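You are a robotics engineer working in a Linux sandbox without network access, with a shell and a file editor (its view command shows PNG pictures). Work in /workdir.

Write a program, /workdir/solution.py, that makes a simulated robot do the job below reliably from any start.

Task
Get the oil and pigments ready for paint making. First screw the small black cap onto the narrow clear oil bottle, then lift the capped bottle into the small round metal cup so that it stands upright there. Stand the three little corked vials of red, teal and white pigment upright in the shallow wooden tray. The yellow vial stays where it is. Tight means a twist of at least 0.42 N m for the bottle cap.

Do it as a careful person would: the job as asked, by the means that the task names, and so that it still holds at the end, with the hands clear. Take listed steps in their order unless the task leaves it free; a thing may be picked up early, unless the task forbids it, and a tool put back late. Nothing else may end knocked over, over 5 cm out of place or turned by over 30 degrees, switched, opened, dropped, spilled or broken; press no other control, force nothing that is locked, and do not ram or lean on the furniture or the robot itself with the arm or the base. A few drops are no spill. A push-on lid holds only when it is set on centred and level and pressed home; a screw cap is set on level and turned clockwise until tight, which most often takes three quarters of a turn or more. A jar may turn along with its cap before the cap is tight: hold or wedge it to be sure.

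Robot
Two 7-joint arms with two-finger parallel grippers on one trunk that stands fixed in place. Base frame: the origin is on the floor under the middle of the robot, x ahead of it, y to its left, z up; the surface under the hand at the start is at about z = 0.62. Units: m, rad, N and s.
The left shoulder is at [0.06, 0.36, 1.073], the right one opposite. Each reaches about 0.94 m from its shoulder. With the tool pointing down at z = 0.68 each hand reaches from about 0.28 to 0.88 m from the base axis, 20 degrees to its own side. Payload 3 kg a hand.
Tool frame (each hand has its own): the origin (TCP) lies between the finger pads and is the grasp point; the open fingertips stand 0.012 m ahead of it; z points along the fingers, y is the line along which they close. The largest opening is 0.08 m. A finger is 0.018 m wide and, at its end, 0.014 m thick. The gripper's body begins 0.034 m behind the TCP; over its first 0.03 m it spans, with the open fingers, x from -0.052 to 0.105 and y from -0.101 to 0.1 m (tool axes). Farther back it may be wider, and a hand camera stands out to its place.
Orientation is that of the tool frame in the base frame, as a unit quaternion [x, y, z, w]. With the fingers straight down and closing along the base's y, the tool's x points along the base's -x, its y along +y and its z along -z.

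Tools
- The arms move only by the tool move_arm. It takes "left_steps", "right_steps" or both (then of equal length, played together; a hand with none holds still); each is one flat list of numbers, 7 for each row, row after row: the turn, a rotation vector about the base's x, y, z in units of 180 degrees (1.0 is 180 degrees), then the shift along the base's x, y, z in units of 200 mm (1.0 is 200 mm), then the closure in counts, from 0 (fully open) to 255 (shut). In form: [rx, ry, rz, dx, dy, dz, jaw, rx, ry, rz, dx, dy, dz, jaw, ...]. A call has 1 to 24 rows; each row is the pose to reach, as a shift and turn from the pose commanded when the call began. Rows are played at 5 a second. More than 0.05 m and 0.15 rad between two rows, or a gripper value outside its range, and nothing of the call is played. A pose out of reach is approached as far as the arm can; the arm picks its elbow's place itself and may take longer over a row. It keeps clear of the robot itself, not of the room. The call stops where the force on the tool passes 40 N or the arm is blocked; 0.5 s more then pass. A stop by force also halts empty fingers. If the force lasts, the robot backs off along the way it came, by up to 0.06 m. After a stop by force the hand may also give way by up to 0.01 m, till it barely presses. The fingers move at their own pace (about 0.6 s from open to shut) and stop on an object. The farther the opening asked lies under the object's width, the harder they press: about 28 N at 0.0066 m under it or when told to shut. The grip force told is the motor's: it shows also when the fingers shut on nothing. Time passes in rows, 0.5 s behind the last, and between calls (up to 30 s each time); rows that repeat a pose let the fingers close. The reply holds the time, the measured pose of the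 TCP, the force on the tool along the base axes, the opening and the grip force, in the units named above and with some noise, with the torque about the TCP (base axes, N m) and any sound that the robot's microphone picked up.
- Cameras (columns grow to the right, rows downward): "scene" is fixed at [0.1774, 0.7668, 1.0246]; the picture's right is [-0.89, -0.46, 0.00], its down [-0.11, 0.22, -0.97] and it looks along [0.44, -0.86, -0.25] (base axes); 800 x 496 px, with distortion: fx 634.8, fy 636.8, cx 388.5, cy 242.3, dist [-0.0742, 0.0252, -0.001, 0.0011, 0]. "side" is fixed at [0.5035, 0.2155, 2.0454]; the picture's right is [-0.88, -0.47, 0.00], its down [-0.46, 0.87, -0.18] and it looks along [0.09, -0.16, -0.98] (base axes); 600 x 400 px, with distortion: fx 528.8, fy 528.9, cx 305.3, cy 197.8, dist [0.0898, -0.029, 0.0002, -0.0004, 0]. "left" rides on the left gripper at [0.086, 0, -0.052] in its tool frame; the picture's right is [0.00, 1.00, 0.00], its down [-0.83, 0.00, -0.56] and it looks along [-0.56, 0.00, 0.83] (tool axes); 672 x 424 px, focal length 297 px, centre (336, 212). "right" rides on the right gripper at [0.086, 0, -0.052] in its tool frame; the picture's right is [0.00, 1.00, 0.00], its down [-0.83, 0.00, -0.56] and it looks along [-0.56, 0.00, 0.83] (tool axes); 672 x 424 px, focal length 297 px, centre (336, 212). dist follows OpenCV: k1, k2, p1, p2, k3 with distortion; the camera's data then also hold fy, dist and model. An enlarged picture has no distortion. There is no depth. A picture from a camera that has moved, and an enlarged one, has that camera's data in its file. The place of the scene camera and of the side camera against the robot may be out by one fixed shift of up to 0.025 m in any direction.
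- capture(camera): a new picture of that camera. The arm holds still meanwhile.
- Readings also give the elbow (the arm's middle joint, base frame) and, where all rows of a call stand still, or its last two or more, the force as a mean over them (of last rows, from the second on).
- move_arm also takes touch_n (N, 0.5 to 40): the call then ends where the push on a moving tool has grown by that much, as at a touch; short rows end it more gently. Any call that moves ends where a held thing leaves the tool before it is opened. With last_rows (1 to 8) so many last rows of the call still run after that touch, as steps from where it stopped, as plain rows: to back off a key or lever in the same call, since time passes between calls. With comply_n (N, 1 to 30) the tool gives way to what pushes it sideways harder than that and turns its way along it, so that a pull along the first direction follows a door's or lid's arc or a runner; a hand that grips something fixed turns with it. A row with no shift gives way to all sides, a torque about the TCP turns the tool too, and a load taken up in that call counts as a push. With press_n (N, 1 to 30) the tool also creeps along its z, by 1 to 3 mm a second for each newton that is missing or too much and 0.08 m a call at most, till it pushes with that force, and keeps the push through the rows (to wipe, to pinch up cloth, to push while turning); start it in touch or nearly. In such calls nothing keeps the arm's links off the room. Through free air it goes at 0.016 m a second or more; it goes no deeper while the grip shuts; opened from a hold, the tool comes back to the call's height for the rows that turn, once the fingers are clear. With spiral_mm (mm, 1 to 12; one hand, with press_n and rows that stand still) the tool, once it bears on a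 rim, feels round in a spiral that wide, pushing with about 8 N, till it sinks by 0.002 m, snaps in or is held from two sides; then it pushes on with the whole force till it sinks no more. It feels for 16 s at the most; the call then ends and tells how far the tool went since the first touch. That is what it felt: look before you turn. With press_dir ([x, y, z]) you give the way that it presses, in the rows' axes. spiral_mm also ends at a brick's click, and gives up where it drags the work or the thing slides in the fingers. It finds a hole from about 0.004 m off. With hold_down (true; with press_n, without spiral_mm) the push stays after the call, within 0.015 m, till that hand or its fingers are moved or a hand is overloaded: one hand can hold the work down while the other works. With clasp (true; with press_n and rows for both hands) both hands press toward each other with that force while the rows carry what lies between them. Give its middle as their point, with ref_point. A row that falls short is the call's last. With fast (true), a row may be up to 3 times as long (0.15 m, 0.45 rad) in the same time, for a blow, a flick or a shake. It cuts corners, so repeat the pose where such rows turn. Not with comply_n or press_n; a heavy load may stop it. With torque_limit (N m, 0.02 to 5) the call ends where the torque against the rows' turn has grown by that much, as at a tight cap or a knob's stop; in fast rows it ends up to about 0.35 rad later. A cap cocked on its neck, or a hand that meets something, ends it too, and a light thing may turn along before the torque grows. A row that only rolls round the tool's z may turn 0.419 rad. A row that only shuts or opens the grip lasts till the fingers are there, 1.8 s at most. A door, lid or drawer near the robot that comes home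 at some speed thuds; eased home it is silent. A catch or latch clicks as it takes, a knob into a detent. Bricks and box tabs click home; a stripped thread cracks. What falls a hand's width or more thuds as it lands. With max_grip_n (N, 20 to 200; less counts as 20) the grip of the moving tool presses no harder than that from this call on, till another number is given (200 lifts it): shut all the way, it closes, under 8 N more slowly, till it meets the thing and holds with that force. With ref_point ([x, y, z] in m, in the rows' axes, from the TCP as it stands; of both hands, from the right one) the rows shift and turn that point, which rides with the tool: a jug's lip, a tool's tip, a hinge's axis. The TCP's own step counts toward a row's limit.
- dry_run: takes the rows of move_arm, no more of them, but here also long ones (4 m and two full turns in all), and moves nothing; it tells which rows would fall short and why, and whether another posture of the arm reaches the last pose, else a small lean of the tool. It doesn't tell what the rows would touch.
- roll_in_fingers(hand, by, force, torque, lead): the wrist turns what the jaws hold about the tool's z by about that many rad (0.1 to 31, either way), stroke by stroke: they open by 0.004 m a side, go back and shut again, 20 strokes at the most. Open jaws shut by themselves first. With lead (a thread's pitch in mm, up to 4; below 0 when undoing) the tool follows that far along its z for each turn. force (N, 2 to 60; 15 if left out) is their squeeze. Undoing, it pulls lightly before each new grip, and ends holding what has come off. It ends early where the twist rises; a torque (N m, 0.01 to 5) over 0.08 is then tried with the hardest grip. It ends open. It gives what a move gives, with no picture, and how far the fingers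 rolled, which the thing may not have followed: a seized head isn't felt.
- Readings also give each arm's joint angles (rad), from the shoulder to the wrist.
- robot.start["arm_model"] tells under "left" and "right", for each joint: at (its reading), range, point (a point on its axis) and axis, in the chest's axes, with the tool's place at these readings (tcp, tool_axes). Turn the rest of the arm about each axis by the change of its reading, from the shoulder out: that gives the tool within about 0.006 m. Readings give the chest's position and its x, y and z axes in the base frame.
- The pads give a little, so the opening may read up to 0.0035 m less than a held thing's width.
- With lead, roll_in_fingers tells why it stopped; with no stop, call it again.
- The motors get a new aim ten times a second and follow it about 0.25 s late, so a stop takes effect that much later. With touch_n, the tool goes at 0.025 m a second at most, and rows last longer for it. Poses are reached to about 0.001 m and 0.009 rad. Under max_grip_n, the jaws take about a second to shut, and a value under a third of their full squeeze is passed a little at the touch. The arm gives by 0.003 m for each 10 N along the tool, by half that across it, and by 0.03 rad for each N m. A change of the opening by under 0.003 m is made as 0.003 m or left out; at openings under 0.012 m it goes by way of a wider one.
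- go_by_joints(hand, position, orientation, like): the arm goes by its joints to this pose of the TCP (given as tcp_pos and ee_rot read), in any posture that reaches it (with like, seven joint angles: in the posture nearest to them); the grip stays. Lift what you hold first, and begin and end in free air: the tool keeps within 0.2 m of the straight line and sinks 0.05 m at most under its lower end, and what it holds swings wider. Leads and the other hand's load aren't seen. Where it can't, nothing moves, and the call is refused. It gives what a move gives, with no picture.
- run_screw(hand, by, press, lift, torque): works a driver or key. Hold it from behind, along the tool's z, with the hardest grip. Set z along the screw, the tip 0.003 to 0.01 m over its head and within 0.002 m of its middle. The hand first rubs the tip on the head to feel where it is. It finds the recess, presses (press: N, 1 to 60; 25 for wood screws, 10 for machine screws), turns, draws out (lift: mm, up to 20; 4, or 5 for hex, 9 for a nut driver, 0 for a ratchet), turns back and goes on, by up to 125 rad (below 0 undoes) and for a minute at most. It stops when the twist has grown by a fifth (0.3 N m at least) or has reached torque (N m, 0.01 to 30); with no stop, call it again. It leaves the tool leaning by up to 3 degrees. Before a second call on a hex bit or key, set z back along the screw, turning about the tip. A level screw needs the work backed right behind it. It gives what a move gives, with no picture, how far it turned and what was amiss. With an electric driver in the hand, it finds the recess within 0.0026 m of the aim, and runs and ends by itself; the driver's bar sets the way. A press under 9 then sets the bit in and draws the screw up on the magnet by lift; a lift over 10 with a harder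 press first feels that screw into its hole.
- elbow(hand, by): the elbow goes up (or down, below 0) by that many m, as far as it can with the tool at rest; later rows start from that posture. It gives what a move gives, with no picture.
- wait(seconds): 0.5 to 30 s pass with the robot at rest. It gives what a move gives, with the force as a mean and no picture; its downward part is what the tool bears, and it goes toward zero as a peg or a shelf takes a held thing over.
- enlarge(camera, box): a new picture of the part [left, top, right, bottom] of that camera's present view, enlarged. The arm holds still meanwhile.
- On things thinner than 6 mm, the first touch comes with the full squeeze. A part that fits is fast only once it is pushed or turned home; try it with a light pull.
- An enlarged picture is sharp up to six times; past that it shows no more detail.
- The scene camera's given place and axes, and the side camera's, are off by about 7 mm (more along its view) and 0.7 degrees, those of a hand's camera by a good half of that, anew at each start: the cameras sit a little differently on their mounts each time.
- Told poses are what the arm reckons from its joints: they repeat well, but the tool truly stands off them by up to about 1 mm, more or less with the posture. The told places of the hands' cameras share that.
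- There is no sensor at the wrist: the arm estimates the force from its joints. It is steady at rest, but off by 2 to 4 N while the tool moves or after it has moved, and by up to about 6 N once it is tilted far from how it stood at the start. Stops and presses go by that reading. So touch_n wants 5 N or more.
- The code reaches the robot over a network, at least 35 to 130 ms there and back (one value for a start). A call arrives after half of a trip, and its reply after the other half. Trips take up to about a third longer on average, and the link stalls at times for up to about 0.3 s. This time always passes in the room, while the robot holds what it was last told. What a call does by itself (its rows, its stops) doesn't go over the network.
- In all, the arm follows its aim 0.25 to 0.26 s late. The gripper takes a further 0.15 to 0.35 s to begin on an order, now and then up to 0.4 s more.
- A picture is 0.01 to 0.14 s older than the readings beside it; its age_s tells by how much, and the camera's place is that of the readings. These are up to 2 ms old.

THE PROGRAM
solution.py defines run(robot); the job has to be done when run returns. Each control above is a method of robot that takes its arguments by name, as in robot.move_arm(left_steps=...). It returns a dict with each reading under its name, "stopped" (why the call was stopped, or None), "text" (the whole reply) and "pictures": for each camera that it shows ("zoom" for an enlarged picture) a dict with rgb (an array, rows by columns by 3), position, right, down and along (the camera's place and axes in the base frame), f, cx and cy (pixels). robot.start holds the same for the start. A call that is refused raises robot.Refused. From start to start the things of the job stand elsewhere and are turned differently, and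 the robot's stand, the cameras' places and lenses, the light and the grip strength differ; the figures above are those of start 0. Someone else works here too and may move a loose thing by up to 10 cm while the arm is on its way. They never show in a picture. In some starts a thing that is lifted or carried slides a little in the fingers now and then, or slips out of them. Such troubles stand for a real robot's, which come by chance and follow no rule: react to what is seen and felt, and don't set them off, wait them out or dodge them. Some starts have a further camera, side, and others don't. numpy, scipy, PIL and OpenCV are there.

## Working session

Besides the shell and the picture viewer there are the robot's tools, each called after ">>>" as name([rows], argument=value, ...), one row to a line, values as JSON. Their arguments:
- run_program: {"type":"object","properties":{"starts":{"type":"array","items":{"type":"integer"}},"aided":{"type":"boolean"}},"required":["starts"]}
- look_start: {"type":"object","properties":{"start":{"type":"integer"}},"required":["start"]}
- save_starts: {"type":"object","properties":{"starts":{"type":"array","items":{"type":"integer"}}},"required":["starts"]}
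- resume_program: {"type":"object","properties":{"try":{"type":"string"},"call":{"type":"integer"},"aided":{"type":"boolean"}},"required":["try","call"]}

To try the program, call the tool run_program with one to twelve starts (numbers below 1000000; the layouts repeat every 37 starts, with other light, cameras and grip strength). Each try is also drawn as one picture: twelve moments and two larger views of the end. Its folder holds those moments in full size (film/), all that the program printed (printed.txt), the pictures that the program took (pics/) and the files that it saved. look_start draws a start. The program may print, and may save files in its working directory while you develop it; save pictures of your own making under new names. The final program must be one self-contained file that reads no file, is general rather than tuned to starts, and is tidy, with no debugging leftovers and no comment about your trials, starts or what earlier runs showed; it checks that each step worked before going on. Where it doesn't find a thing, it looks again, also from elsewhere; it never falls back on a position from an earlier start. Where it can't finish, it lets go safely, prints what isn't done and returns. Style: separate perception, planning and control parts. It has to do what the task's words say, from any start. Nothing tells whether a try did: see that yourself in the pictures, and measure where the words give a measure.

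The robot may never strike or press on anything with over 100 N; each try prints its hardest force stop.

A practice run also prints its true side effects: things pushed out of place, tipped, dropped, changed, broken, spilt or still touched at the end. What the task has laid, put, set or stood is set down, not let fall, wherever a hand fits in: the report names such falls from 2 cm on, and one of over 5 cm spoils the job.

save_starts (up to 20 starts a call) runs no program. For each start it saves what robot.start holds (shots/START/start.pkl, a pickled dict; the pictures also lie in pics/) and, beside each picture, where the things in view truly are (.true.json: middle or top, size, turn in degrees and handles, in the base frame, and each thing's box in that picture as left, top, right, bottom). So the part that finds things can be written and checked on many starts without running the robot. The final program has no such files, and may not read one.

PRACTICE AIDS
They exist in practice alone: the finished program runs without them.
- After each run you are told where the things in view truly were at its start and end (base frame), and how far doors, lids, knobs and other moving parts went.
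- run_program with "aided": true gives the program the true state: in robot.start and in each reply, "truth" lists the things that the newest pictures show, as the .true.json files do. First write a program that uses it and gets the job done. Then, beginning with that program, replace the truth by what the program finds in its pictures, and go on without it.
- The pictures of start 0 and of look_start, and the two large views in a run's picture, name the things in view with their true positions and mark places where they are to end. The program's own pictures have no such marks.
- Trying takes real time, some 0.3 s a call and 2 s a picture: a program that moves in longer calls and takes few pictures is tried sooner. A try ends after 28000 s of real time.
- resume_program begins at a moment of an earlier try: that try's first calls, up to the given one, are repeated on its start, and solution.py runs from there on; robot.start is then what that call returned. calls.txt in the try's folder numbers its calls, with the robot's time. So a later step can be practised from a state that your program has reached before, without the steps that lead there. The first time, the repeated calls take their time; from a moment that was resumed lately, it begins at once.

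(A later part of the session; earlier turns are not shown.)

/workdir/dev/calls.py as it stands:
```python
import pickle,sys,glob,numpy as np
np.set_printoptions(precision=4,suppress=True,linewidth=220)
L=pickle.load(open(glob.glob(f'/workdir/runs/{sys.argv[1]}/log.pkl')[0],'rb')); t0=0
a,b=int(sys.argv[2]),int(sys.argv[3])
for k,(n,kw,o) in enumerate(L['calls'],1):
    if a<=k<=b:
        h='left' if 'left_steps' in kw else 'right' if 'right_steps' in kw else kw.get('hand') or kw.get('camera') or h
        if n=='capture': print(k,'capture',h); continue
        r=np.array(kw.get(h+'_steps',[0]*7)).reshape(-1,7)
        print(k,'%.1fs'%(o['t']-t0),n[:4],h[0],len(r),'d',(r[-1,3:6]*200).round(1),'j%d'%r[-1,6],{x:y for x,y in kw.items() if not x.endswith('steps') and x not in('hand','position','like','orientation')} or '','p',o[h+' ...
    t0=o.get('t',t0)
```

>>> run_program(starts=[17,18,19,20,21,22,23,25,4,35,24,14], aided=true)

```text
start 17: the program ran to its end; ended at 316 s after 181 calls; force stops 0; side effects: none; picture: runs/021_start17/film.png
truly, at the start (base frame, m): linseed oil bottle middle [0.586, 0.182, 0.704], turned 146.0 degrees; medium cup middle [0.75, 0.06, 0.65], turned 0.0 degrees; pigment vial middle [0.638, -0.096, 0.648], turned -123.0 degrees; vial tray middle [0.852, -0.098, 0.635], turned -35.0 degrees; pigment vial middle [0.689, -0.371, 0.648], turned 42.0 degrees; pigment vial middle [0.699, -0.195, 0.648], turned 44.0 degrees; desk fan vanes middle [0.855, 0.257, 0.885], turned to 0.0 degrees (shut 0.0, open 180.0); pigment vial middle [0.79, -0.3, 0.648], turned 0.0 degrees; bottle cap middle [0.61, 0.06, 0.628], turned 0.0 degrees; desk fan speed dial middle [0.829, 0.248, 0.667], turned to 0.0 degrees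 (shut 0.0, open 120.0); radio volume knob middle [0.921, -0.402, 0.676], turned to 0.0 degrees (shut 0.0, open 270.0)
truly, at the end (base frame, m): linseed oil bottle middle [0.748, 0.059, 0.712], turned 130.0 degrees; medium cup middle [0.75, 0.06, 0.65], turned 0.0 degrees; pigment vial middle [0.85, -0.078, 0.653], turned -33.0 degrees; vial tray middle [0.852, -0.098, 0.635], turned -35.0 degrees; pigment vial middle [0.807, -0.084, 0.653], turned 57.0 degrees; pigment vial middle [0.847, -0.129, 0.653], turned -180.0 degrees
truly, parts that move: desk fan vanes turns from 0 (shut) to 180 (open) degrees: 0 at the start, 0 to 0 on the way, 0 at the end; desk fan speed dial turns from 0 (shut) to 120 (open) degrees: 0 at the start, 0 to 0 on the way, 0 at the end; radio volume knob turns from 0 (shut) to 270 (open) degrees: 0 at the start, 0 to 0 on the way, 0 at the end; top plan chest drawer slides from 0 (shut) to 613 (open) mm: 0 at the start, 0 to 0 on the way, 0 at the end; second plan chest drawer slides from 0 (shut) to 613 (open) mm: 0 at the start, 0 to 0 on the way, 0 at the end; third plan chest drawer slides from 0 (shut) to 613 (open) mm: 0 at the start, 0 to 0 on the way, 0 at the end; fourth plan chest drawer slides from 0 (shut) to 613 (open) mm: 0 at the start, 0 to 0 on the way, 0 at the end; radio tuning knob turns from 0 (shut) to 270 (open) degrees: 0 at the start, 0 to 0 on the way, 0 at the end
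#33 SAB no pose, plain drop
#36 SAB dropped cap [0.61  0.062 0.634]
#95 SAB dropped white [ 0.698 -0.193  0.697]
#95 Trouble: the white slipped out of the fingers
#181 END views 47 sim 316 real 1067

start 18: the program ran to its end; ended at 359 s after 186 calls; force stops 0; side effects: none; picture: runs/021_start18/film.png
truly, at the start (base frame, m): linseed oil bottle middle [0.424, 0.183, 0.704], turned -176.0 degrees; medium cup middle [0.769, 0.038, 0.65], turned 112.0 degrees; pigment vial middle [0.398, -0.056, 0.648], turned 115.0 degrees; vial tray middle [0.729, -0.149, 0.635], turned 69.0 degrees; pigment vial middle [0.474, -0.157, 0.648], turned -58.0 degrees; pigment vial middle [0.578, -0.161, 0.648], turned -30.0 degrees; desk fan vanes middle [0.805, 0.257, 0.885], turned to 0.0 degrees (shut 0.0, open 180.0); bottle cap middle [0.56, 0.06, 0.628], turned 0.0 degrees; pigment vial middle [0.74, -0.3, 0.648], turned 0.0 degrees; desk fan speed dial middle [0.779, 0.248, 0.667], turned to 0.0 degrees (shut 0.0, open 120.0); radio volume knob middle [0.871, -0.402, 0.676], turned to 0.0 degrees (shut 0.0, open 270.0); desk fan middle [0.845, 0.272, 0.819], turned -70.0 degrees; radio middle [0.922, -0.35, 0.716], turned -90.0 degrees; radio tuning knob middle [0.871, -0.449, 0.676], turned to 0.0 degrees (shut 0.0, open 270.0); top plan chest drawer middle [0.599, -0.03, 0.532], slid to 0.0 (shut 0.0, open 0.613)
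truly, at the end (base frame, m): linseed oil bottle middle [0.769, 0.037, 0.712], turned 138.0 degrees; medium cup middle [0.769, 0.038, 0.65], turned 111.0 degrees; pigment vial middle [0.398, -0.056, 0.648], turned 115.0 degrees; vial tray middle [0.728, -0.149, 0.635], turned 69.0 degrees; pigment vial middle [0.718, -0.177, 0.636], turned -59.0 degrees; pigment vial middle [0.678, -0.148, 0.653], turned -45.0 degrees; desk fan vanes middle [0.805, 0.257, 0.885], turned to 0.0 degrees (shut 0.0, open 180.0)
truly, parts that move: desk fan vanes turns from 0 (shut) to 180 (open) degrees: 0 at the start, 0 to 0 on the way, 0 at the end; desk fan speed dial turns from 0 (shut) to 120 (open) degrees: 0 at the start, 0 to 0 on the way, 0 at the end; radio volume knob turns from 0 (shut) to 270 (open) degrees: 0 at the start, 0 to 0 on the way, 0 at the end; radio tuning knob turns from 0 (shut) to 270 (open) degrees: 0 at the start, 0 to 0 on the way, 0 at the end; top plan chest drawer slides from 0 (shut) to 613 (open) mm: 0 at the start, 0 to 0 on the way, 0 at the end; second plan chest drawer slides from 0 (shut) to 613 (open) mm: 0 at the start, 0 to 0 on the way, 0 at the end; third plan chest drawer slides from 0 (shut) to 613 (open) mm: 0 at the start, 0 to 0 on the way, 0 at the end; fourth plan chest drawer slides from 0 (shut) to 613 (open) mm: 0 at the start, 0 to 0 on the way, 0 at the end
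#38 SAB dropped cap [0.559 0.059 0.76 ]
#38 Trouble: the cap slipped out of the fingers
#161 SAB dropped teal [ 0.736 -0.168  0.714]
#161 Trouble: the teal slipped out of the fingers
#180 Trouble: no way to stand the teal up
#181 Trouble: no way to stand the teal up
#181 Trouble: no way to stand the teal up
#181 Trouble: no way to stand the teal up
#181 Trouble: no way to stand the teal up
#181 Trouble: no way to stand the teal up
#181 Trouble: no way to stand the teal up
#181 Trouble: no way to stand the teal up
#181 Trouble: no way to stand the teal up
#186 Not done: vials that do not stand in the tray: red, teal, white
#186 END views 52 sim 359 real 1246

start 19: the program ran to its end; ended at 217 s after 118 calls; force stops 0; side effects: none; picture: runs/021_start19/film.png
truly, at the start (base frame, m): linseed oil bottle middle [0.518, 0.048, 0.704], turned -48.0 degrees; medium cup middle [0.8, 0.089, 0.65], turned -170.0 degrees; pigment vial middle [0.439, 0.106, 0.648], turned -140.0 degrees; vial tray middle [0.798, -0.099, 0.635], turned 83.0 degrees; pigment vial middle [0.836, -0.247, 0.648], turned -5.0 degrees; pigment vial middle [0.585, -0.241, 0.648], turned -179.0 degrees; desk fan vanes middle [0.855, 0.307, 0.885], turned to 0.0 degrees (shut 0.0, open 180.0); bottle cap middle [0.61, 0.11, 0.628], turned 0.0 degrees; pigment vial middle [0.79, -0.25, 0.648], turned 0.0 degrees
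truly, at the end (base frame, m): linseed oil bottle middle [0.518, 0.048, 0.704], turned -48.0 degrees; medium cup middle [0.8, 0.089, 0.65], turned -170.0 degrees; pigment vial middle [0.779, -0.061, 0.636], turned -162.0 degrees; vial tray middle [0.798, -0.099, 0.635], turned 84.0 degrees; pigment vial middle [0.786, -0.109, 0.653], turned -1.0 degrees; pigment vial middle [0.792, -0.144, 0.653], turned -163.0 degrees; blue paint swatch middle [0.493, 0.66, 0.852], turned -90.0 degrees; bottle cap middle [0.518, 0.048, 0.786], turned 44.0 degrees; light box dimmer dial middle [0.566, 0.72, 0.895], turned to 0.0 degrees (shut 0.0, open 120.0)
truly, parts that move: desk fan vanes turns from 0 (shut) to 180 (open) degrees: 0 at the start, 0 to 0 on the way, 0 at the end; desk fan speed dial turns from 0 (shut) to 120 (open) degrees: 0 at the start, 0 to 0 on the way, 0 at the end; top plan chest drawer slides from 0 (shut) to 613 (open) mm: 0 at the start, 0 to 0 on the way, 0 at the end; light box dimmer dial turns from 0 (shut) to 120 (open) degrees: 0 at the start, 0 to 0 on the way, 0 at the end; second plan chest drawer slides from 0 (shut) to 613 (open) mm: 0 at the start, 0 to 0 on the way, 0 at the end; third plan chest drawer slides from 0 (shut) to 613 (open) mm: 0 at the start, 0 to 0 on the way, 0 at the end; fourth plan chest drawer slides from 0 (shut) to 613 (open) mm: 0 at the start, 0 to 0 on the way, 0 at the end; radio volume knob turns from 0 (shut) to 270 (open) degrees: 0 at the start, 0 to 0 on the way, 0 at the end
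#38 SAB dropped cap [0.518 0.048 0.834]
#38 Trouble: the cap slipped out of the fingers
#52 Trouble: no way to stand the cap up
#54 Trouble: no way to stand the cap up
#54 Trouble: no way to stand the cap up
#54 Trouble: no way to stand the cap up
#54 Trouble: no way to stand the cap up
#54 Trouble: no way to stand the cap up
#54 Trouble: no way to stand the cap up
#54 Trouble: no way to stand the cap up
#108 SAB dropped red [ 0.772 -0.055  0.718]
#108 Trouble: the red slipped out of the fingers
#113 Trouble: no way to stand the red up
#113 Trouble: no way to stand the red up
#113 Trouble: no way to stand the red up
#113 Trouble: no way to stand the red up
#113 Trouble: no way to stand the red up
#113 Trouble: no way to stand the red up
#113 Trouble: no way to stand the red up
#113 Trouble: no way to stand the red up
#118 Not done: the cap is not tight on the bottle
#118 Not done: the bottle does not stand in the cup
#118 Not done: vials that do not stand in the tray: red
#118 END views 40 sim 217 real 727

start 20: the program ran to its end; ended at 544 s after 280 calls; force stops 0; side effects: none; picture: runs/021_start20/film.png
truly, at the start (base frame, m): linseed oil bottle middle [0.675, 0.038, 0.704], turned -20.0 degrees; medium cup middle [0.8, 0.11, 0.65], turned 0.0 degrees; pigment vial middle [0.552, 0.102, 0.648], turned 112.0 degrees; vial tray middle [0.844, -0.054, 0.635], turned 40.0 degrees; pigment vial middle [0.439, -0.051, 0.648], turned -108.0 degrees; pigment vial middle [0.737, -0.344, 0.648], turned -111.0 degrees; desk fan vanes middle [0.905, 0.307, 0.885], turned to 0.0 degrees (shut 0.0, open 180.0); bottle cap middle [0.66, 0.11, 0.628], turned 0.0 degrees; pigment vial middle [0.84, -0.25, 0.648], turned 0.0 degrees
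truly, at the end (base frame, m): linseed oil bottle middle [0.662, -0.018, 0.704], turned -20.0 degrees; medium cup middle [0.8, 0.11, 0.65], turned 0.0 degrees; pigment vial middle [0.833, -0.044, 0.653], turned 112.0 degrees; vial tray middle [0.844, -0.054, 0.635], turned 40.0 degrees; pigment vial middle [0.809, -0.102, 0.653], turned -152.0 degrees; pigment vial middle [0.822, -0.073, 0.653], turned -16.0 degrees; studio light switch middle [0.43, -0.784, 1.1], turned to 7.0 degrees (shut -7.0, open 7.0); wet room light switch middle [0.384, -0.784, 1.1], turned to 7.0 degrees (shut -7.0, open 7.0); track light switch middle [0.476, -0.784, 1.1], turned to -7.0 degrees (shut -7.0, open 7.0)
truly, parts that move: desk fan vanes turns from 0 (shut) to 180 (open) degrees: 0 at the start, 0 to 0 on the way, 0 at the end; studio light switch turns from -7 (shut) to 7 (open) degrees: 7 at the start, 7 to 7 on the way, 7 at the end; wet room light switch turns from -7 (shut) to 7 (open) degrees: 7 at the start, 7 to 7 on the way, 7 at the end; track light switch turns from -7 (shut) to 7 (open) degrees: -7 at the start, -7 to -7 on the way, -7 at the end; top plan chest drawer slides from 0 (shut) to 613 (open) mm: 0 at the start, 0 to 0 on the way, 0 at the end; desk fan speed dial turns from 0 (shut) to 120 (open) degrees: 0 at the start, 0 to 0 on the way, 0 at the end; second plan chest drawer slides from 0 (shut) to 613 (open) mm: 0 at the start, 0 to 0 on the way, 0 at the end; radio volume knob turns from 0 (shut) to 270 (open) degrees: 0 at the start, 0 to 0 on the way, 0 at the end
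#52 SAB dropped cap [0.66  0.11  0.812]
#52 Trouble: the cap slipped out of the fingers
#74 Trouble: the cap is not where it was
#92 Trouble: the cap did not come to rest where it should
#98 Trouble: the cap did not come to rest where it should
#106 Trouble: the cap did not come to rest where it should
#118 Trouble: the cap is not where it was
#127 Trouble: no free way for the cap
#127 Trouble: no free way for the cap
#127 Trouble: no free way for the cap
#213 SAB dropped white [ 0.736 -0.343  0.694]
#213 Trouble: the white slipped out of the fingers
#280 Not done: the cap is not tight on the bottle
#280 Not done: the bottle does not stand in the cup
#280 END views 79 sim 544 real 2427

start 21: the program ran to its end; ended at 1327 s after 417 calls; force stops 0; side effects: oil bottle tipped; picture: runs/021_start21/film.png
truly, at the start (base frame, m): linseed oil bottle middle [0.617, 0.307, 0.704], turned 48.0 degrees; medium cup middle [0.497, 0.24, 0.65], turned 89.0 degrees; pigment vial middle [0.59, -0.21, 0.648], turned 101.0 degrees; vial tray middle [0.55, -0.013, 0.635], turned 16.0 degrees; pigment vial middle [0.373, -0.172, 0.648], turned 156.0 degrees; pigment vial middle [0.775, -0.208, 0.648], turned 58.0 degrees; desk fan vanes middle [0.805, 0.307, 0.885], turned to 0.0 degrees (shut 0.0, open 180.0); desk fan middle [0.845, 0.322, 0.819], turned -70.0 degrees; desk fan speed dial middle [0.779, 0.298, 0.667], turned to 0.0 degrees (shut 0.0, open 120.0); pigment vial middle [0.74, -0.25, 0.648], turned 0.0 degrees; bottle cap middle [0.56, 0.11, 0.628], turned 0.0 degrees; radio volume knob middle [0.871, -0.352, 0.676], turned to 0.0 degrees (shut 0.0, open 270.0); radio middle [0.922, -0.3, 0.716], turned -90.0 degrees; radio tuning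 knob middle [0.871, -0.399, 0.676], turned to 0.0 degrees (shut 0.0, open 270.0); blue paint swatch middle [0.443, 0.66, 0.852], turned -90.0 degrees; light box dimmer dial middle [0.516, 0.72, 0.895], turned to 0.0 degrees (shut 0.0, open 120.0)
truly, at the end (base frame, m): linseed oil bottle middle [0.594, 0.195, 0.652], turned -99.0 degrees; medium cup middle [0.483, 0.259, 0.65], turned 88.0 degrees; pigment vial middle [0.545, -0.044, 0.653], turned 115.0 degrees; vial tray middle [0.55, -0.013, 0.635], turned 16.0 degrees; pigment vial middle [0.529, 0.01, 0.653], turned 172.0 degrees; pigment vial middle [0.592, -0.002, 0.653], turned 44.0 degrees; blue paint swatch middle [0.443, 0.66, 0.852], turned -90.0 degrees; desk fan vanes middle [0.805, 0.307, 0.885], turned to 0.0 degrees (shut 0.0, open 180.0); light box dimmer dial middle [0.516, 0.72, 0.895], turned to 0.0 degrees (shut 0.0, open 120.0)
truly, parts that move: desk fan vanes turns from 0 (shut) to 180 (open) degrees: 0 at the start, 0 to 0 on the way, 0 at the end; desk fan speed dial turns from 0 (shut) to 120 (open) degrees: 0 at the start, 0 to 0 on the way, 0 at the end; radio volume knob turns from 0 (shut) to 270 (open) degrees: 0 at the start, 0 to 0 on the way, 0 at the end; radio tuning knob turns from 0 (shut) to 270 (open) degrees: 0 at the start, 0 to 0 on the way, 0 at the end; light box dimmer dial turns from 0 (shut) to 120 (open) degrees: 0 at the start, 0 to 0 on the way, 0 at the end; top plan chest drawer slides from 0 (shut) to 613 (open) mm: 0 at the start, 0 to 0 on the way, 0 at the end; second plan chest drawer slides from 0 (shut) to 613 (open) mm: 0 at the start, 0 to 0 on the way, 0 at the end; third plan chest drawer slides from 0 (shut) to 613 (open) mm: 0 at the start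, 0 to 0 on the way, 0 at the end
#87 SAB dropped bottle [0.382 0.228 0.786]
#87 Trouble: the bottle slipped out of the fingers
#106 Trouble: the bottle did not come to rest where it should
#111 Trouble: the bottle did not come to rest where it should
#116 Trouble: the bottle did not come to rest where it should
#151 Trouble: the bottle is nowhere to be found
#181 Trouble: the bottle is nowhere to be found
#211 Trouble: the bottle is nowhere to be found
#241 Trouble: the bottle is nowhere to be found
#271 Trouble: the bottle is nowhere to be found
#301 Trouble: the bottle is nowhere to be found
#331 Trouble: the bottle is nowhere to be found
#417 Not done: the bottle does not stand in the cup
#417 END views 162 sim 1327 real 5826

start 22: the program ran to its end; ended at 172 s after 84 calls; force stops 0; side effects: none; picture: runs/021_start22/film.png
truly, at the start (base frame, m): linseed oil bottle middle [0.431, 0.181, 0.704], turned -109.0 degrees; medium cup middle [0.868, -0.005, 0.65], turned -2.0 degrees; pigment vial middle [0.475, -0.183, 0.648], turned -135.0 degrees; vial tray middle [0.715, -0.094, 0.635], turned 98.0 degrees; pigment vial middle [0.524, -0.019, 0.648], turned -119.0 degrees; pigment vial middle [0.582, -0.45, 0.648], turned 92.0 degrees; bottle cap middle [0.61, 0.11, 0.628], turned 0.0 degrees; desk fan vanes middle [0.855, 0.307, 0.885], turned to 0.0 degrees (shut 0.0, open 180.0); pigment vial middle [0.79, -0.25, 0.648], turned 0.0 degrees; desk fan speed dial middle [0.829, 0.298, 0.667], turned to 0.0 degrees (shut 0.0, open 120.0)
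truly, at the end (base frame, m): linseed oil bottle middle [0.432, 0.181, 0.704], turned -110.0 degrees; medium cup middle [0.868, -0.005, 0.65], turned -2.0 degrees; pigment vial middle [0.475, -0.183, 0.648], turned -135.0 degrees; vial tray middle [0.715, -0.094, 0.635], turned 98.0 degrees; pigment vial middle [0.673, -0.08, 0.648], turned -9.0 degrees; pigment vial middle [0.582, -0.45, 0.648], turned 92.0 degrees; blue paint swatch middle [0.493, 0.66, 0.852], turned -90.0 degrees; track light switch middle [0.426, -0.784, 1.1], turned to -7.0 degrees (shut -7.0, open 7.0)
truly, parts that move: desk fan vanes turns from 0 (shut) to 180 (open) degrees: 0 at the start, 0 to 0 on the way, 0 at the end; desk fan speed dial turns from 0 (shut) to 120 (open) degrees: 0 at the start, 0 to 0 on the way, 0 at the end; studio light switch turns from -7 (shut) to 7 (open) degrees: 7 at the start, 7 to 7 on the way, 7 at the end; top plan chest drawer slides from 0 (shut) to 613 (open) mm: 0 at the start, 0 to 0 on the way, 0 at the end; second plan chest drawer slides from 0 (shut) to 613 (open) mm: 0 at the start, 0 to 0 on the way, 0 at the end; third plan chest drawer slides from 0 (shut) to 613 (open) mm: 0 at the start, 0 to 0 on the way, 0 at the end; fourth plan chest drawer slides from 0 (shut) to 613 (open) mm: 0 at the start, 0 to 0 on the way, 0 at the end; radio volume knob turns from 0 (shut) to 270 (open) degrees: 0 at the start, 0 to 0 on the way, 0 at the end
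#42 SAB dropped cap [0.432 0.18  0.841]
#42 Trouble: the cap slipped out of the fingers
#52 Trouble: no way to hold the bottle and reach it with the cap
#52 Trouble: no way to hold the bottle and reach it with the cap
#52 Trouble: no way to hold the bottle and reach it with the cap
#52 Trouble: no way to hold the bottle and reach it with the cap
#52 Trouble: no way to hold the bottle and reach it with the cap
#52 Trouble: no way to hold the bottle and reach it with the cap
#52 Trouble: no way to hold the bottle and reach it with the cap
#52 Trouble: no way to hold the bottle and reach it with the cap
#68 SAB dropped teal [ 0.689 -0.112  0.716]
#68 Trouble: the teal slipped out of the fingers
#75 Trouble: no way to stand the teal up
#76 Trouble: no way to stand the teal up
#76 Trouble: no way to stand the teal up
#76 Trouble: no way to stand the teal up
#76 Trouble: no way to stand the teal up
#76 Trouble: no way to stand the teal up
#76 Trouble: no way to stand the teal up
#76 Trouble: no way to stand the teal up
#84 Not done: the cap is not tight on the bottle
#84 Not done: the bottle does not stand in the cup
#84 Not done: vials that do not stand in the tray: red, teal, white
#84 END views 33 sim 172 real 707

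start 23: the program ran to its end; ended at 1574 s after 450 calls; force stops 0; side effects: oil bottle tipped; oil bottle was dropped, not set down; picture: runs/021_start23/film.png
truly, at the start (base frame, m): linseed oil bottle middle [0.621, 0.229, 0.704], turned -125.0 degrees; medium cup middle [0.88, -0.018, 0.65], turned -176.0 degrees; pigment vial middle [0.376, -0.189, 0.648], turned -1.0 degrees; vial tray middle [0.68, -0.066, 0.635], turned -92.0 degrees; pigment vial middle [0.442, -0.17, 0.648], turned 22.0 degrees; pigment vial middle [0.596, -0.447, 0.648], turned 68.0 degrees; bottle cap middle [0.56, 0.06, 0.628], turned 0.0 degrees; desk fan vanes middle [0.805, 0.257, 0.885], turned to 0.0 degrees (shut 0.0, open 180.0); desk fan speed dial middle [0.779, 0.248, 0.667], turned to 0.0 degrees (shut 0.0, open 120.0); desk fan middle [0.845, 0.272, 0.819], turned -70.0 degrees; pigment vial middle [0.74, -0.3, 0.648], turned 0.0 degrees; top plan chest drawer middle [0.599, -0.03, 0.532], slid to 0.0 (shut 0.0, open 0.613)
truly, at the end (base frame, m): linseed oil bottle middle [0.629, 0.145, 0.652], turned -16.0 degrees; medium cup middle [0.88, -0.018, 0.65], turned -176.0 degrees; pigment vial middle [0.708, -0.082, 0.653], turned 0.0 degrees; vial tray middle [0.68, -0.066, 0.635], turned -92.0 degrees; pigment vial middle [0.651, -0.079, 0.653], turned 23.0 degrees; pigment vial middle [0.68, -0.023, 0.653], turned 113.0 degrees; blue paint swatch middle [0.443, 0.61, 0.852], turned -90.0 degrees; light box dimmer dial middle [0.516, 0.67, 0.895], turned to 0.0 degrees (shut 0.0, open 120.0); desk fan vanes middle [0.805, 0.257, 0.885], turned to 0.0 degrees (shut 0.0, open 180.0)
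truly, parts that move: desk fan vanes turns from 0 (shut) to 180 (open) degrees: 0 at the start, 0 to 0 on the way, 0 at the end; desk fan speed dial turns from 0 (shut) to 120 (open) degrees: 0 at the start, 0 to 0 on the way, 0 at the end; top plan chest drawer slides from 0 (shut) to 613 (open) mm: 0 at the start, 0 to 0 on the way, 0 at the end; light box dimmer dial turns from 0 (shut) to 120 (open) degrees: 0 at the start, 0 to 0 on the way, 0 at the end; second plan chest drawer slides from 0 (shut) to 613 (open) mm: 0 at the start, 0 to 0 on the way, 0 at the end; third plan chest drawer slides from 0 (shut) to 613 (open) mm: 0 at the start, 0 to 0 on the way, 0 at the end; fourth plan chest drawer slides from 0 (shut) to 613 (open) mm: 0 at the start, 0 to 0 on the way, 0 at the end; radio volume knob turns from 0 (shut) to 270 (open) degrees: 0 at the start, 0 to 0 on the way, 0 at the end
#92 SAB dropped bottle [0.562 0.175 0.779]
#92 Trouble: the bottle slipped out of the fingers
#124 Trouble: the bottle is nowhere to be found
#154 Trouble: the bottle is nowhere to be found
#184 Trouble: the bottle is nowhere to be found
#214 Trouble: the bottle is nowhere to be found
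#244 Trouble: the bottle is nowhere to be found
#274 Trouble: the bottle is nowhere to be found
#304 Trouble: the bottle is nowhere to be found
#334 Trouble: the bottle is nowhere to be found
#368 SAB dropped red [ 0.708 -0.082  0.71 ]
#368 Trouble: the red slipped out of the fingers
#450 Not done: the bottle does not stand in the cup
#450 END views 178 sim 1574 real 6672

start 25: the program ran to its end; ended at 318 s after 179 calls; force stops 0; side effects: oil bottle was dropped, not set down; picture: runs/021_start25/film.png
truly, at the start (base frame, m): linseed oil bottle middle [0.47, 0.226, 0.704], turned -165.0 degrees; medium cup middle [0.872, 0.02, 0.65], turned -159.0 degrees; pigment vial middle [0.478, -0.034, 0.648], turned 153.0 degrees; vial tray middle [0.74, -0.11, 0.635], turned 90.0 degrees; pigment vial middle [0.632, -0.072, 0.648], turned 174.0 degrees; pigment vial middle [0.585, -0.457, 0.648], turned -61.0 degrees; desk fan vanes middle [0.855, 0.257, 0.885], turned to 0.0 degrees (shut 0.0, open 180.0); bottle cap middle [0.61, 0.06, 0.628], turned 0.0 degrees; blue paint swatch middle [0.493, 0.61, 0.852], turned -90.0 degrees
truly, at the end (base frame, m): linseed oil bottle middle [0.871, 0.021, 0.712], turned 151.0 degrees; medium cup middle [0.872, 0.02, 0.65], turned -159.0 degrees; pigment vial middle [0.74, -0.081, 0.653], turned -161.0 degrees; vial tray middle [0.74, -0.11, 0.635], turned 90.0 degrees; pigment vial middle [0.712, -0.126, 0.653], turned 175.0 degrees; pigment vial middle [0.754, -0.14, 0.653], turned -157.0 degrees; blue paint swatch middle [0.493, 0.61, 0.852], turned -90.0 degrees
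truly, parts that move: desk fan vanes turns from 0 (shut) to 180 (open) degrees: 0 at the start, 0 to 0 on the way, 0 at the end; desk fan speed dial turns from 0 (shut) to 120 (open) degrees: 0 at the start, 0 to 0 on the way, 0 at the end; top plan chest drawer slides from 0 (shut) to 613 (open) mm: 0 at the start, 0 to 0 on the way, 0 at the end; second plan chest drawer slides from 0 (shut) to 613 (open) mm: 0 at the start, 0 to 0 on the way, 0 at the end; third plan chest drawer slides from 0 (shut) to 613 (open) mm: 0 at the start, 0 to 0 on the way, 0 at the end; fourth plan chest drawer slides from 0 (shut) to 613 (open) mm: 0 at the start, 0 to 0 on the way, 0 at the end; light box dimmer dial turns from 0 (shut) to 120 (open) degrees: 0 at the start, 0 to 0 on the way, 0 at the end; radio volume knob turns from 0 (shut) to 270 (open) degrees: 0 at the start, 0 to 0 on the way, 0 at the end
#84 SAB dropped bottle [0.872 0.02  0.864]
#84 Trouble: the bottle slipped out of the fingers
#138 SAB dropped white [ 0.584 -0.457  0.692]
#138 Trouble: the white slipped out of the fingers
#179 END views 51 sim 318 real 1072

start 4: the program ran to its end; ended at 258 s after 157 calls; force stops 0; side effects: none; picture: runs/021_start4/film.png
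truly, at the start (base frame, m): linseed oil bottle middle [0.556, 0.231, 0.704], turned 119.0 degrees; medium cup middle [0.763, -0.035, 0.65], turned 18.0 degrees; pigment vial middle [0.546, 0.071, 0.648], turned -74.0 degrees; vial tray middle [0.561, -0.1, 0.635], turned 1.0 degrees; pigment vial middle [0.707, -0.389, 0.648], turned 114.0 degrees; pigment vial middle [0.894, -0.314, 0.648], turned 107.0 degrees; desk fan vanes middle [0.855, 0.257, 0.885], turned to 0.0 degrees (shut 0.0, open 180.0); bottle cap middle [0.61, 0.06, 0.628], turned 0.0 degrees; pigment vial middle [0.79, -0.3, 0.648], turned 0.0 degrees; blue paint swatch middle [0.493, 0.61, 0.852], turned -90.0 degrees; desk fan speed dial middle [0.829, 0.248, 0.667], turned to 0.0 degrees (shut 0.0, open 120.0); desk fan middle [0.895, 0.272, 0.819], turned -70.0 degrees; radio volume knob middle [0.921, -0.402, 0.676], turned to 0.0 degrees (shut 0.0, open 270.0); light box dimmer dial middle [0.566, 0.67, 0.895], turned to 0.0 degrees (shut 0.0, open 120.0); radio tuning knob middle [0.921, -0.449, 0.676], turned to 0.0 degrees (shut 0.0, open 270.0)
truly, at the end (base frame, m): linseed oil bottle middle [0.764, -0.034, 0.712], turned 92.0 degrees; medium cup middle [0.763, -0.035, 0.65], turned 18.0 degrees; pigment vial middle [0.546, -0.071, 0.653], turned -90.0 degrees; vial tray middle [0.561, -0.1, 0.635], turned 1.0 degrees; pigment vial middle [0.547, -0.116, 0.653], turned 144.0 degrees; pigment vial middle [0.592, -0.102, 0.653], turned -97.0 degrees; blue paint swatch middle [0.493, 0.61, 0.852], turned -90.0 degrees; light box dimmer dial middle [0.566, 0.67, 0.895], turned to 0.0 degrees (shut 0.0, open 120.0)
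truly, parts that move: desk fan vanes turns from 0 (shut) to 180 (open) degrees: 0 at the start, 0 to 0 on the way, 0 at the end; desk fan speed dial turns from 0 (shut) to 120 (open) degrees: 0 at the start, 0 to 0 on the way, 0 at the end; radio volume knob turns from 0 (shut) to 270 (open) degrees: 0 at the start, 0 to 0 on the way, 0 at the end; light box dimmer dial turns from 0 (shut) to 120 (open) degrees: 0 at the start, 0 to 0 on the way, 0 at the end; radio tuning knob turns from 0 (shut) to 270 (open) degrees: 0 at the start, 0 to 0 on the way, 0 at the end; top plan chest drawer slides from 0 (shut) to 613 (open) mm: 0 at the start, 0 to 0 on the way, 0 at the end; second plan chest drawer slides from 0 (shut) to 613 (open) mm: 0 at the start, 0 to 0 on the way, 0 at the end; third plan chest drawer slides from 0 (shut) to 613 (open) mm: 0 at the start, 0 to 0 on the way, 0 at the end
#157 END views 45 sim 258 real 896

start 35: the program ran to its end; ended at 465 s after 243 calls; force stops 0; side effects: none; picture: runs/021_start35/film.png
truly, at the start (base frame, m): linseed oil bottle middle [0.68, 0.326, 0.704], turned 82.0 degrees; medium cup middle [0.75, 0.11, 0.65], turned 0.0 degrees; pigment vial middle [0.844, -0.004, 0.648], turned -151.0 degrees; vial tray middle [0.662, -0.054, 0.635], turned 2.0 degrees; pigment vial middle [0.677, -0.175, 0.648], turned 143.0 degrees; pigment vial middle [0.687, -0.299, 0.648], turned 104.0 degrees; desk fan vanes middle [0.855, 0.307, 0.885], turned to 0.0 degrees (shut 0.0, open 180.0); pigment vial middle [0.79, -0.25, 0.648], turned 0.0 degrees; bottle cap middle [0.61, 0.11, 0.628], turned 0.0 degrees; desk fan speed dial middle [0.829, 0.298, 0.667], turned to 0.0 degrees (shut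 0.0, open 120.0); desk fan middle [0.895, 0.322, 0.819], turned -70.0 degrees; blue paint swatch middle [0.493, 0.66, 0.852], turned -90.0 degrees
truly, at the end (base frame, m): linseed oil bottle middle [0.75, 0.11, 0.712], turned 37.0 degrees; medium cup middle [0.75, 0.11, 0.65], turned 0.0 degrees; pigment vial middle [0.706, -0.054, 0.653], turned -166.0 degrees; vial tray middle [0.662, -0.054, 0.635], turned 2.0 degrees; pigment vial middle [0.648, -0.082, 0.653], turned 160.0 degrees; pigment vial middle [0.646, -0.041, 0.653], turned 120.0 degrees; blue paint swatch middle [0.493, 0.66, 0.852], turned -90.0 degrees; light box dimmer dial middle [0.566, 0.72, 0.895], turned to 0.0 degrees (shut 0.0, open 120.0)
truly, parts that move: desk fan vanes turns from 0 (shut) to 180 (open) degrees: 0 at the start, 0 to 0 on the way, 0 at the end; desk fan speed dial turns from 0 (shut) to 120 (open) degrees: 0 at the start, 0 to 0 on the way, 0 at the end; top plan chest drawer slides from 0 (shut) to 613 (open) mm: 0 at the start, 0 to 0 on the way, 0 at the end; light box dimmer dial turns from 0 (shut) to 120 (open) degrees: 0 at the start, 0 to 0 on the way, 0 at the end; second plan chest drawer slides from 0 (shut) to 613 (open) mm: 0 at the start, 0 to 0 on the way, 0 at the end; track light switch turns from -7 (shut) to 7 (open) degrees: -7 at the start, -7 to -7 on the way, -7 at the end; studio light switch turns from -7 (shut) to 7 (open) degrees: 7 at the start, 7 to 7 on the way, 7 at the end; third plan chest drawer slides from 0 (shut) to 613 (open) mm: 0 at the start, 0 to 0 on the way, 0 at the end
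#61 Trouble: the cap sits cocked on the neck
#98 Trouble: the cap slipped out of the fingers
#243 END views 62 sim 465 real 1752

start 24: the program ran to its end; ended at 335 s after 175 calls; force stops 0; side effects: none; picture: runs/021_start24/film.png
truly, at the start (base frame, m): linseed oil bottle middle [0.564, 0.477, 0.704], turned -132.0 degrees; medium cup middle [0.906, 0.093, 0.65], turned -18.0 degrees; pigment vial middle [0.505, 0.154, 0.648], turned 23.0 degrees; vial tray middle [0.612, -0.154, 0.635], turned 50.0 degrees; pigment vial middle [0.534, 0.022, 0.648], turned -45.0 degrees; pigment vial middle [0.848, -0.032, 0.648], turned 47.0 degrees; blue paint swatch middle [0.493, 0.71, 0.852], turned -90.0 degrees; desk fan vanes middle [0.855, 0.357, 0.885], turned to 0.0 degrees (shut 0.0, open 180.0); desk fan speed dial middle [0.829, 0.348, 0.667], turned to 0.0 degrees (shut 0.0, open 120.0); desk fan middle [0.895, 0.372, 0.819], turned -70.0 degrees; bottle cap middle [0.61, 0.16, 0.628], turned 0.0 degrees
truly, at the end (base frame, m): linseed oil bottle middle [0.904, 0.093, 0.712], turned 108.0 degrees; medium cup middle [0.906, 0.093, 0.65], turned -18.0 degrees; pigment vial middle [0.613, -0.174, 0.653], turned -8.0 degrees; vial tray middle [0.612, -0.154, 0.635], turned 50.0 degrees; pigment vial middle [0.581, -0.148, 0.653], turned -76.0 degrees; pigment vial middle [0.63, -0.131, 0.653], turned 41.0 degrees; blue paint swatch middle [0.493, 0.71, 0.852], turned -90.0 degrees
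truly, parts that move: desk fan vanes turns from 0 (shut) to 180 (open) degrees: 0 at the start, 0 to 0 on the way, 0 at the end; desk fan speed dial turns from 0 (shut) to 120 (open) degrees: 0 at the start, 0 to 0 on the way, 0 at the end; top plan chest drawer slides from 0 (shut) to 613 (open) mm: 0 at the start, 0 to 0 on the way, 0 at the end; second plan chest drawer slides from 0 (shut) to 613 (open) mm: 0 at the start, 0 to 0 on the way, 0 at the end; third plan chest drawer slides from 0 (shut) to 613 (open) mm: 0 at the start, 0 to 0 on the way, 0 at the end; radio volume knob turns from 0 (shut) to 270 (open) degrees: 0 at the start, 0 to 0 on the way, 0 at the end; radio tuning knob turns from 0 (shut) to 270 (open) degrees: 0 at the start, 0 to 0 on the way, 0 at the end
#175 END views 52 sim 335 real 1243

start 14: the program ran to its end; ended at 379 s after 216 calls; force stops 0; side effects: none; picture: runs/021_start14/film.png
truly, at the start (base frame, m): linseed oil bottle middle [0.479, 0.29, 0.704], turned 175.0 degrees; medium cup middle [0.658, 0.088, 0.65], turned 3.0 degrees; pigment vial middle [0.644, -0.135, 0.648], turned 80.0 degrees; vial tray middle [0.818, 0.025, 0.635], turned -18.0 degrees; pigment vial middle [0.519, -0.319, 0.648], turned -125.0 degrees; pigment vial middle [0.754, -0.196, 0.648], turned 73.0 degrees; desk fan vanes middle [0.805, 0.307, 0.885], turned to 0.0 degrees (shut 0.0, open 180.0); bottle cap middle [0.56, 0.11, 0.628], turned 0.0 degrees; pigment vial middle [0.74, -0.25, 0.648], turned 0.0 degrees; desk fan speed dial middle [0.779, 0.298, 0.667], turned to 0.0 degrees (shut 0.0, open 120.0); desk fan middle [0.845, 0.322, 0.819], turned -70.0 degrees; radio volume knob middle [0.871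, -0.352, 0.676], turned to 0.0 degrees (shut 0.0, open 270.0); radio middle [0.922, -0.3, 0.716], turned -90.0 degrees; radio tuning knob middle [0.871, -0.399, 0.676], turned to 0.0 degrees (shut 0.0, open 270.0); top plan chest drawer middle [0.599, 0.02, 0.532], slid to 0.0 (shut 0.0, open 0.613)
truly, at the end (base frame, m): linseed oil bottle middle [0.657, 0.089, 0.712], turned 160.0 degrees; medium cup middle [0.658, 0.088, 0.65], turned 3.0 degrees; pigment vial middle [0.804, 0.029, 0.653], turned 80.0 degrees; vial tray middle [0.818, 0.025, 0.635], turned -18.0 degrees; pigment vial middle [0.781, 0.008, 0.653], turned -81.0 degrees; pigment vial middle [0.819, -0.021, 0.653], turned 153.0 degrees; desk fan vanes middle [0.805, 0.307, 0.885], turned to 0.0 degrees (shut 0.0, open 180.0); track light switch middle [0.376, -0.784, 1.1], turned to -7.0 degrees (shut -7.0, open 7.0); bottle cap middle [0.657, 0.089, 0.792], turned 52.0 degrees
truly, parts that move: desk fan vanes turns from 0 (shut) to 180 (open) degrees: 0 at the start, 0 to 0 on the way, 0 at the end; desk fan speed dial turns from 0 (shut) to 120 (open) degrees: 0 at the start, 0 to 0 on the way, 0 at the end; radio volume knob turns from 0 (shut) to 270 (open) degrees: 0 at the start, 0 to 0 on the way, 0 at the end; radio tuning knob turns from 0 (shut) to 270 (open) degrees: 0 at the start, 0 to 0 on the way, 0 at the end; top plan chest drawer slides from 0 (shut) to 613 (open) mm: 0 at the start, 0 to 0 on the way, 0 at the end; second plan chest drawer slides from 0 (shut) to 613 (open) mm: 0 at the start, 0 to 0 on the way, 0 at the end; third plan chest drawer slides from 0 (shut) to 613 (open) mm: 0 at the start, 0 to 0 on the way, 0 at the end; light box dimmer dial turns from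 0 (shut) to 120 (open) degrees: 0 at the start, 0 to 0 on the way, 0 at the end
#165 Trouble: the teal has slid in the fingers
#184 Trouble: the teal has slid in the fingers
#216 END views 56 sim 379 real 1390
```

```bash
cd /workdir && python3 dev/calls.py 021_start35 50 62 o | cut -c1-230; python3 dev/calls.py 021_start35 93 99 | cut -c1-230;  python3 dev/calls.py 021_start35 131 158 o | cut -c1-200
```

```text
50 1.7s move r 4 d [ 0.   0.  52.7] j255  p [0.6092, 0.1099, 0.6865] F [0.2, -0.3, 1.2] T [0.1, 0.04, -0.05] op 0.0325 other Tz -0.6 
51 3.1s move r 12 d [-27.2 116.8 145.3] j255  p [0.5819, 0.2274, 0.8321] F [1.4, -0.6, 1.3] T [0.03, 0.07, -0.08] op 0.0325 other Tz -0.57 
52 capture right
53 1.0s move r 1 d [-1.2 -0.2  0. ] j255  p [0.5811, 0.2278, 0.8319] F [0.8, -0.7, 1.2] T [0.08, 0.09, -0.02] op 0.0325 other Tz -0.62 
54 0.8s move r 1 d [-0.  -0.4  0.1] j255  p [0.581, 0.2262, 0.8324] F [-0.3, -0.4, 1.1] T [0.02, -0.14, 0.0] op 0.0325 other Tz -0.63 
55 1.8s move r 6 d [  0.    0.4 -27.3] j255 {'touch_n': 7} p [0.5814, 0.2269, 0.8048] F [-0.5, 0.5, 1.4] T [-0.11, -0.02, 0.08] op 0.0325 other Tz -0.6 
56 3.0s move r 11 d [  0.   0. -16.] j255 {'touch_n': 5} p [0.5813, 0.2276, 0.7945] F [0.4, 0.5, 0.9] T [0.0, -0.02, 0.03] op 0.0325 other Tz -0.51 stopped in row 11 (right hand): the force on the tool changed by as much as
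57 1.2s move r 1 d [0. 0. 0.] j114  p [0.5809, 0.227, 0.7941] F [0.6, 0.7, 1.2] T [0.09, 0.12, -0.08] op 0.0445 other Tz -0.49 
58 0.8s move r 1 d [ 0.5 -0.1 -1.7] j114  p [0.5809, 0.2272, 0.7931] F [0.4, 0.6, 0.9] T [0.0, -0.02, -0.03] op 0.0445 other Tz -0.46 
59 1.7s move r 1 d [0. 0. 0.] j255  p [0.5815, 0.2272, 0.7933] F [0.0, 0.4, 1.0] T [0.04, -0.03, -0.19] op 0.0325 other Tz -0.62 
60 4.6s move r 14 d [0. 0. 0.] j255 {'press_n': 6, 'torque_limit': 0.3} p [0.5818, 0.2278, 0.7923] F [1.4, 1.2, 2.1] T [0.05, 0.05, -0.06] op 0.0325 other Tz -0.7 stopped in row 12 (right hand): the torque grew by the amount asked
61 2.6s move r 10 d [-0.  -0.3  0.5] j255  p [0.5819, 0.2273, 0.7931] F [-1.3, 0.0, 1.2] T [0.04, -0.12, -0.03] op 0.0325 other Tz -0.77 
62 1.9s move r 6 d [-0.7 -0.3 77. ] j255  p [0.5808, 0.2273, 0.8703] F [0.0, 0.1, 1.5] T [-0.04, 0.05, -0.06] op 0.0322 other Tz -0.45 
93 3.8s move r 13 d [ -0.5  -0.9 -75. ] j82 {'touch_n': 10} p [0.5655, 0.0902, 0.6346] F [-0.9, -0.2, 2.0] T [0.0, -0.13, 0.16] op 0.0543 
94 capture right
95 2.1s move r 1 d [0. 0. 0.] j255  p [0.5655, 0.0902, 0.6346] F [-0.8, -0.1, 2.1] T [0.0, -0.13, 0.17] op 0.0325 
96 2.8s move r 9 d [  0.   0. 130.] j255  p [0.5655, 0.0902, 0.7641] F [-1.9, -0.4, 2.0] T [0.02, -0.21, 0.11] op 0.0325 
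97 1.3s move r 4 d [ 2.  17.2 63.1] j255  p [0.5667, 0.1046, 0.8163] F [-0.6, -0.2, 1.0] T [0.03, -0.08, -0.02] op 0.0 stopped in row 4 (right hand): the held thing left the tool; the commanded 
98 1.2s move r 3 d [0. 0. 0.] j255  p [0.5667, 0.1046, 0.8164] F [-0.4, -0.1, 1.6] T [-0.06, -0.05, -0.15] op 0.0 
99 1.0s move l 1 d [0. 0. 0.] j20  p [0.5792, 0.2314, 0.6882] F [3.8, -0.9, 1.5] T [-0.02, -0.07, -0.5] op 0.0736 
131 capture right
132 1.1s move r 1 d [ 1.6 -0.7  0. ] j255  p [0.5837, 0.2279, 0.8318] F [0.0, -0.1, 2.0] T [-0.05, -0.04, 0.13] op 0.0325 other Tz -0.64 
133 1.8s move r 6 d [  0.    0.  -29.5] j255 {'touch_n': 7} p [0.5836, 0.2276, 0.8024] F [-1.5, -0.6, 1.4] T [0.02, -0.07, -0.02] op 0.0325 other Tz -0.64 
134 2.6s move r 11 d [  0.   0. -16.] j255 {'touch_n': 5} p [0.5842, 0.2279, 0.7927] F [-2.1, -0.7, 2.0] T [0.12, -0.18, 0.06] op 0.0325 other Tz -0.49 stopped in row 10 (right hand): the force on the
135 1.3s move r 1 d [0. 0. 0.] j114  p [0.5842, 0.2279, 0.7927] F [-1.5, -0.7, 1.3] T [0.14, -0.17, 0.05] op 0.0445 other Tz -0.52 
136 1.0s move r 1 d [-1.6  0.4  0.5] j114  p [0.5815, 0.2285, 0.7935] F [-1.5, -0.8, 1.0] T [0.12, -0.2, -0.14] op 0.0445 other Tz -0.52 
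137 1.5s move r 1 d [0. 0. 0.] j255  p [0.5815, 0.2285, 0.7935] F [-1.1, 0.0, 1.0] T [0.04, -0.17, -0.14] op 0.0325 other Tz -0.54 
138 4.6s move r 14 d [0. 0. 0.] j255 {'press_n': 6, 'torque_limit': 0.3} p [0.5819, 0.2287, 0.7925] F [-1.1, -1.2, 5.3] T [-0.01, -0.17, -0.11] op 0.0325 other Tz -0.66 
139 1.5s move r 1 d [0. 0. 0.] j114  p [0.5818, 0.2286, 0.7922] F [-0.6, -0.1, 1.1] T [0.08, -0.16, -0.11] op 0.0445 other Tz -0.64 
140 0.8s move r 1 d [0. 0. 0.] j114  p [0.5819, 0.2287, 0.7925] F [-0.6, 0.0, 0.9] T [0.06, -0.13, -0.13] op 0.0445 other Tz -0.67 
141 3.0s move r 12 d [ 0.7 -0.4 -0.3] j114  p [0.5823, 0.2273, 0.7904] F [-0.9, 0.7, 0.8] T [0.03, -0.12, 0.01] op 0.0445 other Tz -0.67 
142 1.8s move r 1 d [0. 0. 0.] j255  p [0.5821, 0.2277, 0.7907] F [-0.2, 1.1, 0.4] T [-0.04, -0.25, -0.03] op 0.0328 other Tz -0.61 
143 3.4s move r 14 d [0. 0. 0.] j255 {'press_n': 4, 'torque_limit': 0.3} p [0.5821, 0.2279, 0.7896] F [-1.7, -0.8, 4.0] T [0.02, -0.13, 0.04] op 0.0328 other Tz -0.67 
144 1.2s move r 1 d [0. 0. 0.] j114  p [0.5823, 0.2274, 0.7892] F [-0.4, -0.8, 1.5] T [0.03, -0.01, -0.12] op 0.0437 other Tz -0.6 
145 0.8s move r 1 d [0. 0. 0.] j114  p [0.5823, 0.2275, 0.7894] F [-0.4, -0.8, 1.9] T [0.02, -0.03, -0.11] op 0.0437 other Tz -0.61 
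146 3.1s move r 12 d [0.5 0.4 1.6] j114  p [0.5832, 0.228, 0.7909] F [-1.0, 0.2, 1.6] T [0.0, -0.2, -0.01] op 0.0437 other Tz -0.63 
147 1.7s move r 1 d [0. 0. 0.] j255  p [0.583, 0.2282, 0.7908] F [-1.0, 0.6, 1.2] T [-0.01, -0.24, -0.04] op 0.0325 other Tz -0.6 
148 3.2s move r 14 d [0. 0. 0.] j255 {'press_n': 4, 'torque_limit': 0.3} p [0.5826, 0.2281, 0.79] F [-1.8, -0.1, 2.3] T [0.06, -0.15, -0.34] op 0.0325 other Tz -0.14 stopped in row 13 (right hand): th
149 0.8s move r 1 d [0. 0. 0.] j255  p [0.5824, 0.228, 0.79] F [-1.0, 0.0, 2.3] T [-0.08, -0.09, 0.45] op 0.0325 other Tz -0.86 
150 0.8s move r 1 d [0. 0. 0.] j255  p [0.5824, 0.228, 0.79] F [-1.0, -0.6, 2.1] T [0.02, -0.15, 0.57] op 0.0325 other Tz -0.92 
151 0.8s move r 1 d [0. 0. 0.] j255  p [0.5822, 0.228, 0.7899] F [-1.3, -0.2, 2.0] T [-0.1, -0.24, 0.5] op 0.0325 other Tz -1.07 
152 0.9s move r 1 d [0. 0. 0.] j255  p [0.5821, 0.228, 0.7899] F [-1.8, -0.1, 1.6] T [-0.04, -0.17, 0.72] op 0.0325 other Tz -1.14 
153 1.2s move r 1 d [0. 0. 0.] j114  p [0.5821, 0.2281, 0.7899] F [-2.0, 0.3, 1.9] T [0.0, -0.27, 0.04] op 0.0445 other Tz -0.48 
154 1.8s move r 6 d [ 0.8 -0.1 77.5] j114  p [0.5833, 0.2279, 0.8674] F [-0.1, 0.4, 1.0] T [-0.11, -0.1, -0.13] op 0.0445 other Tz -0.52 
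155 3.0s go_b r 1 d [0 0 0] j0  p [0.6196, -0.0854, 1.0663] F [-1.0, 0.5, 2.6] T [-0.08, -0.14, -0.04] op 0.0445 other Tz -0.63 
156 2.2s go_b r 1 d [0 0 0] j0  p [0.4203, -0.3397, 1.0801] F [0.4, 0.6, 0.2] T [-0.22, 0.1, -0.05] op 0.0445 other Tz -0.72 
157 1.2s move l 1 d [0. 0. 0.] j20  p [0.579, 0.2327, 0.6882] F [3.5, 0.5, 1.1] T [0.01, -0.24, -0.68] op 0.0736 other Tz -0.02 
158 1.5s move l 4 d [-35.4  41.5   0.1] j20  p [0.5441, 0.2741, 0.6881] F [3.7, -0.4, 0.7] T [0.02, -0.27, -0.75] op 0.0736 other Tz -0.08 
```

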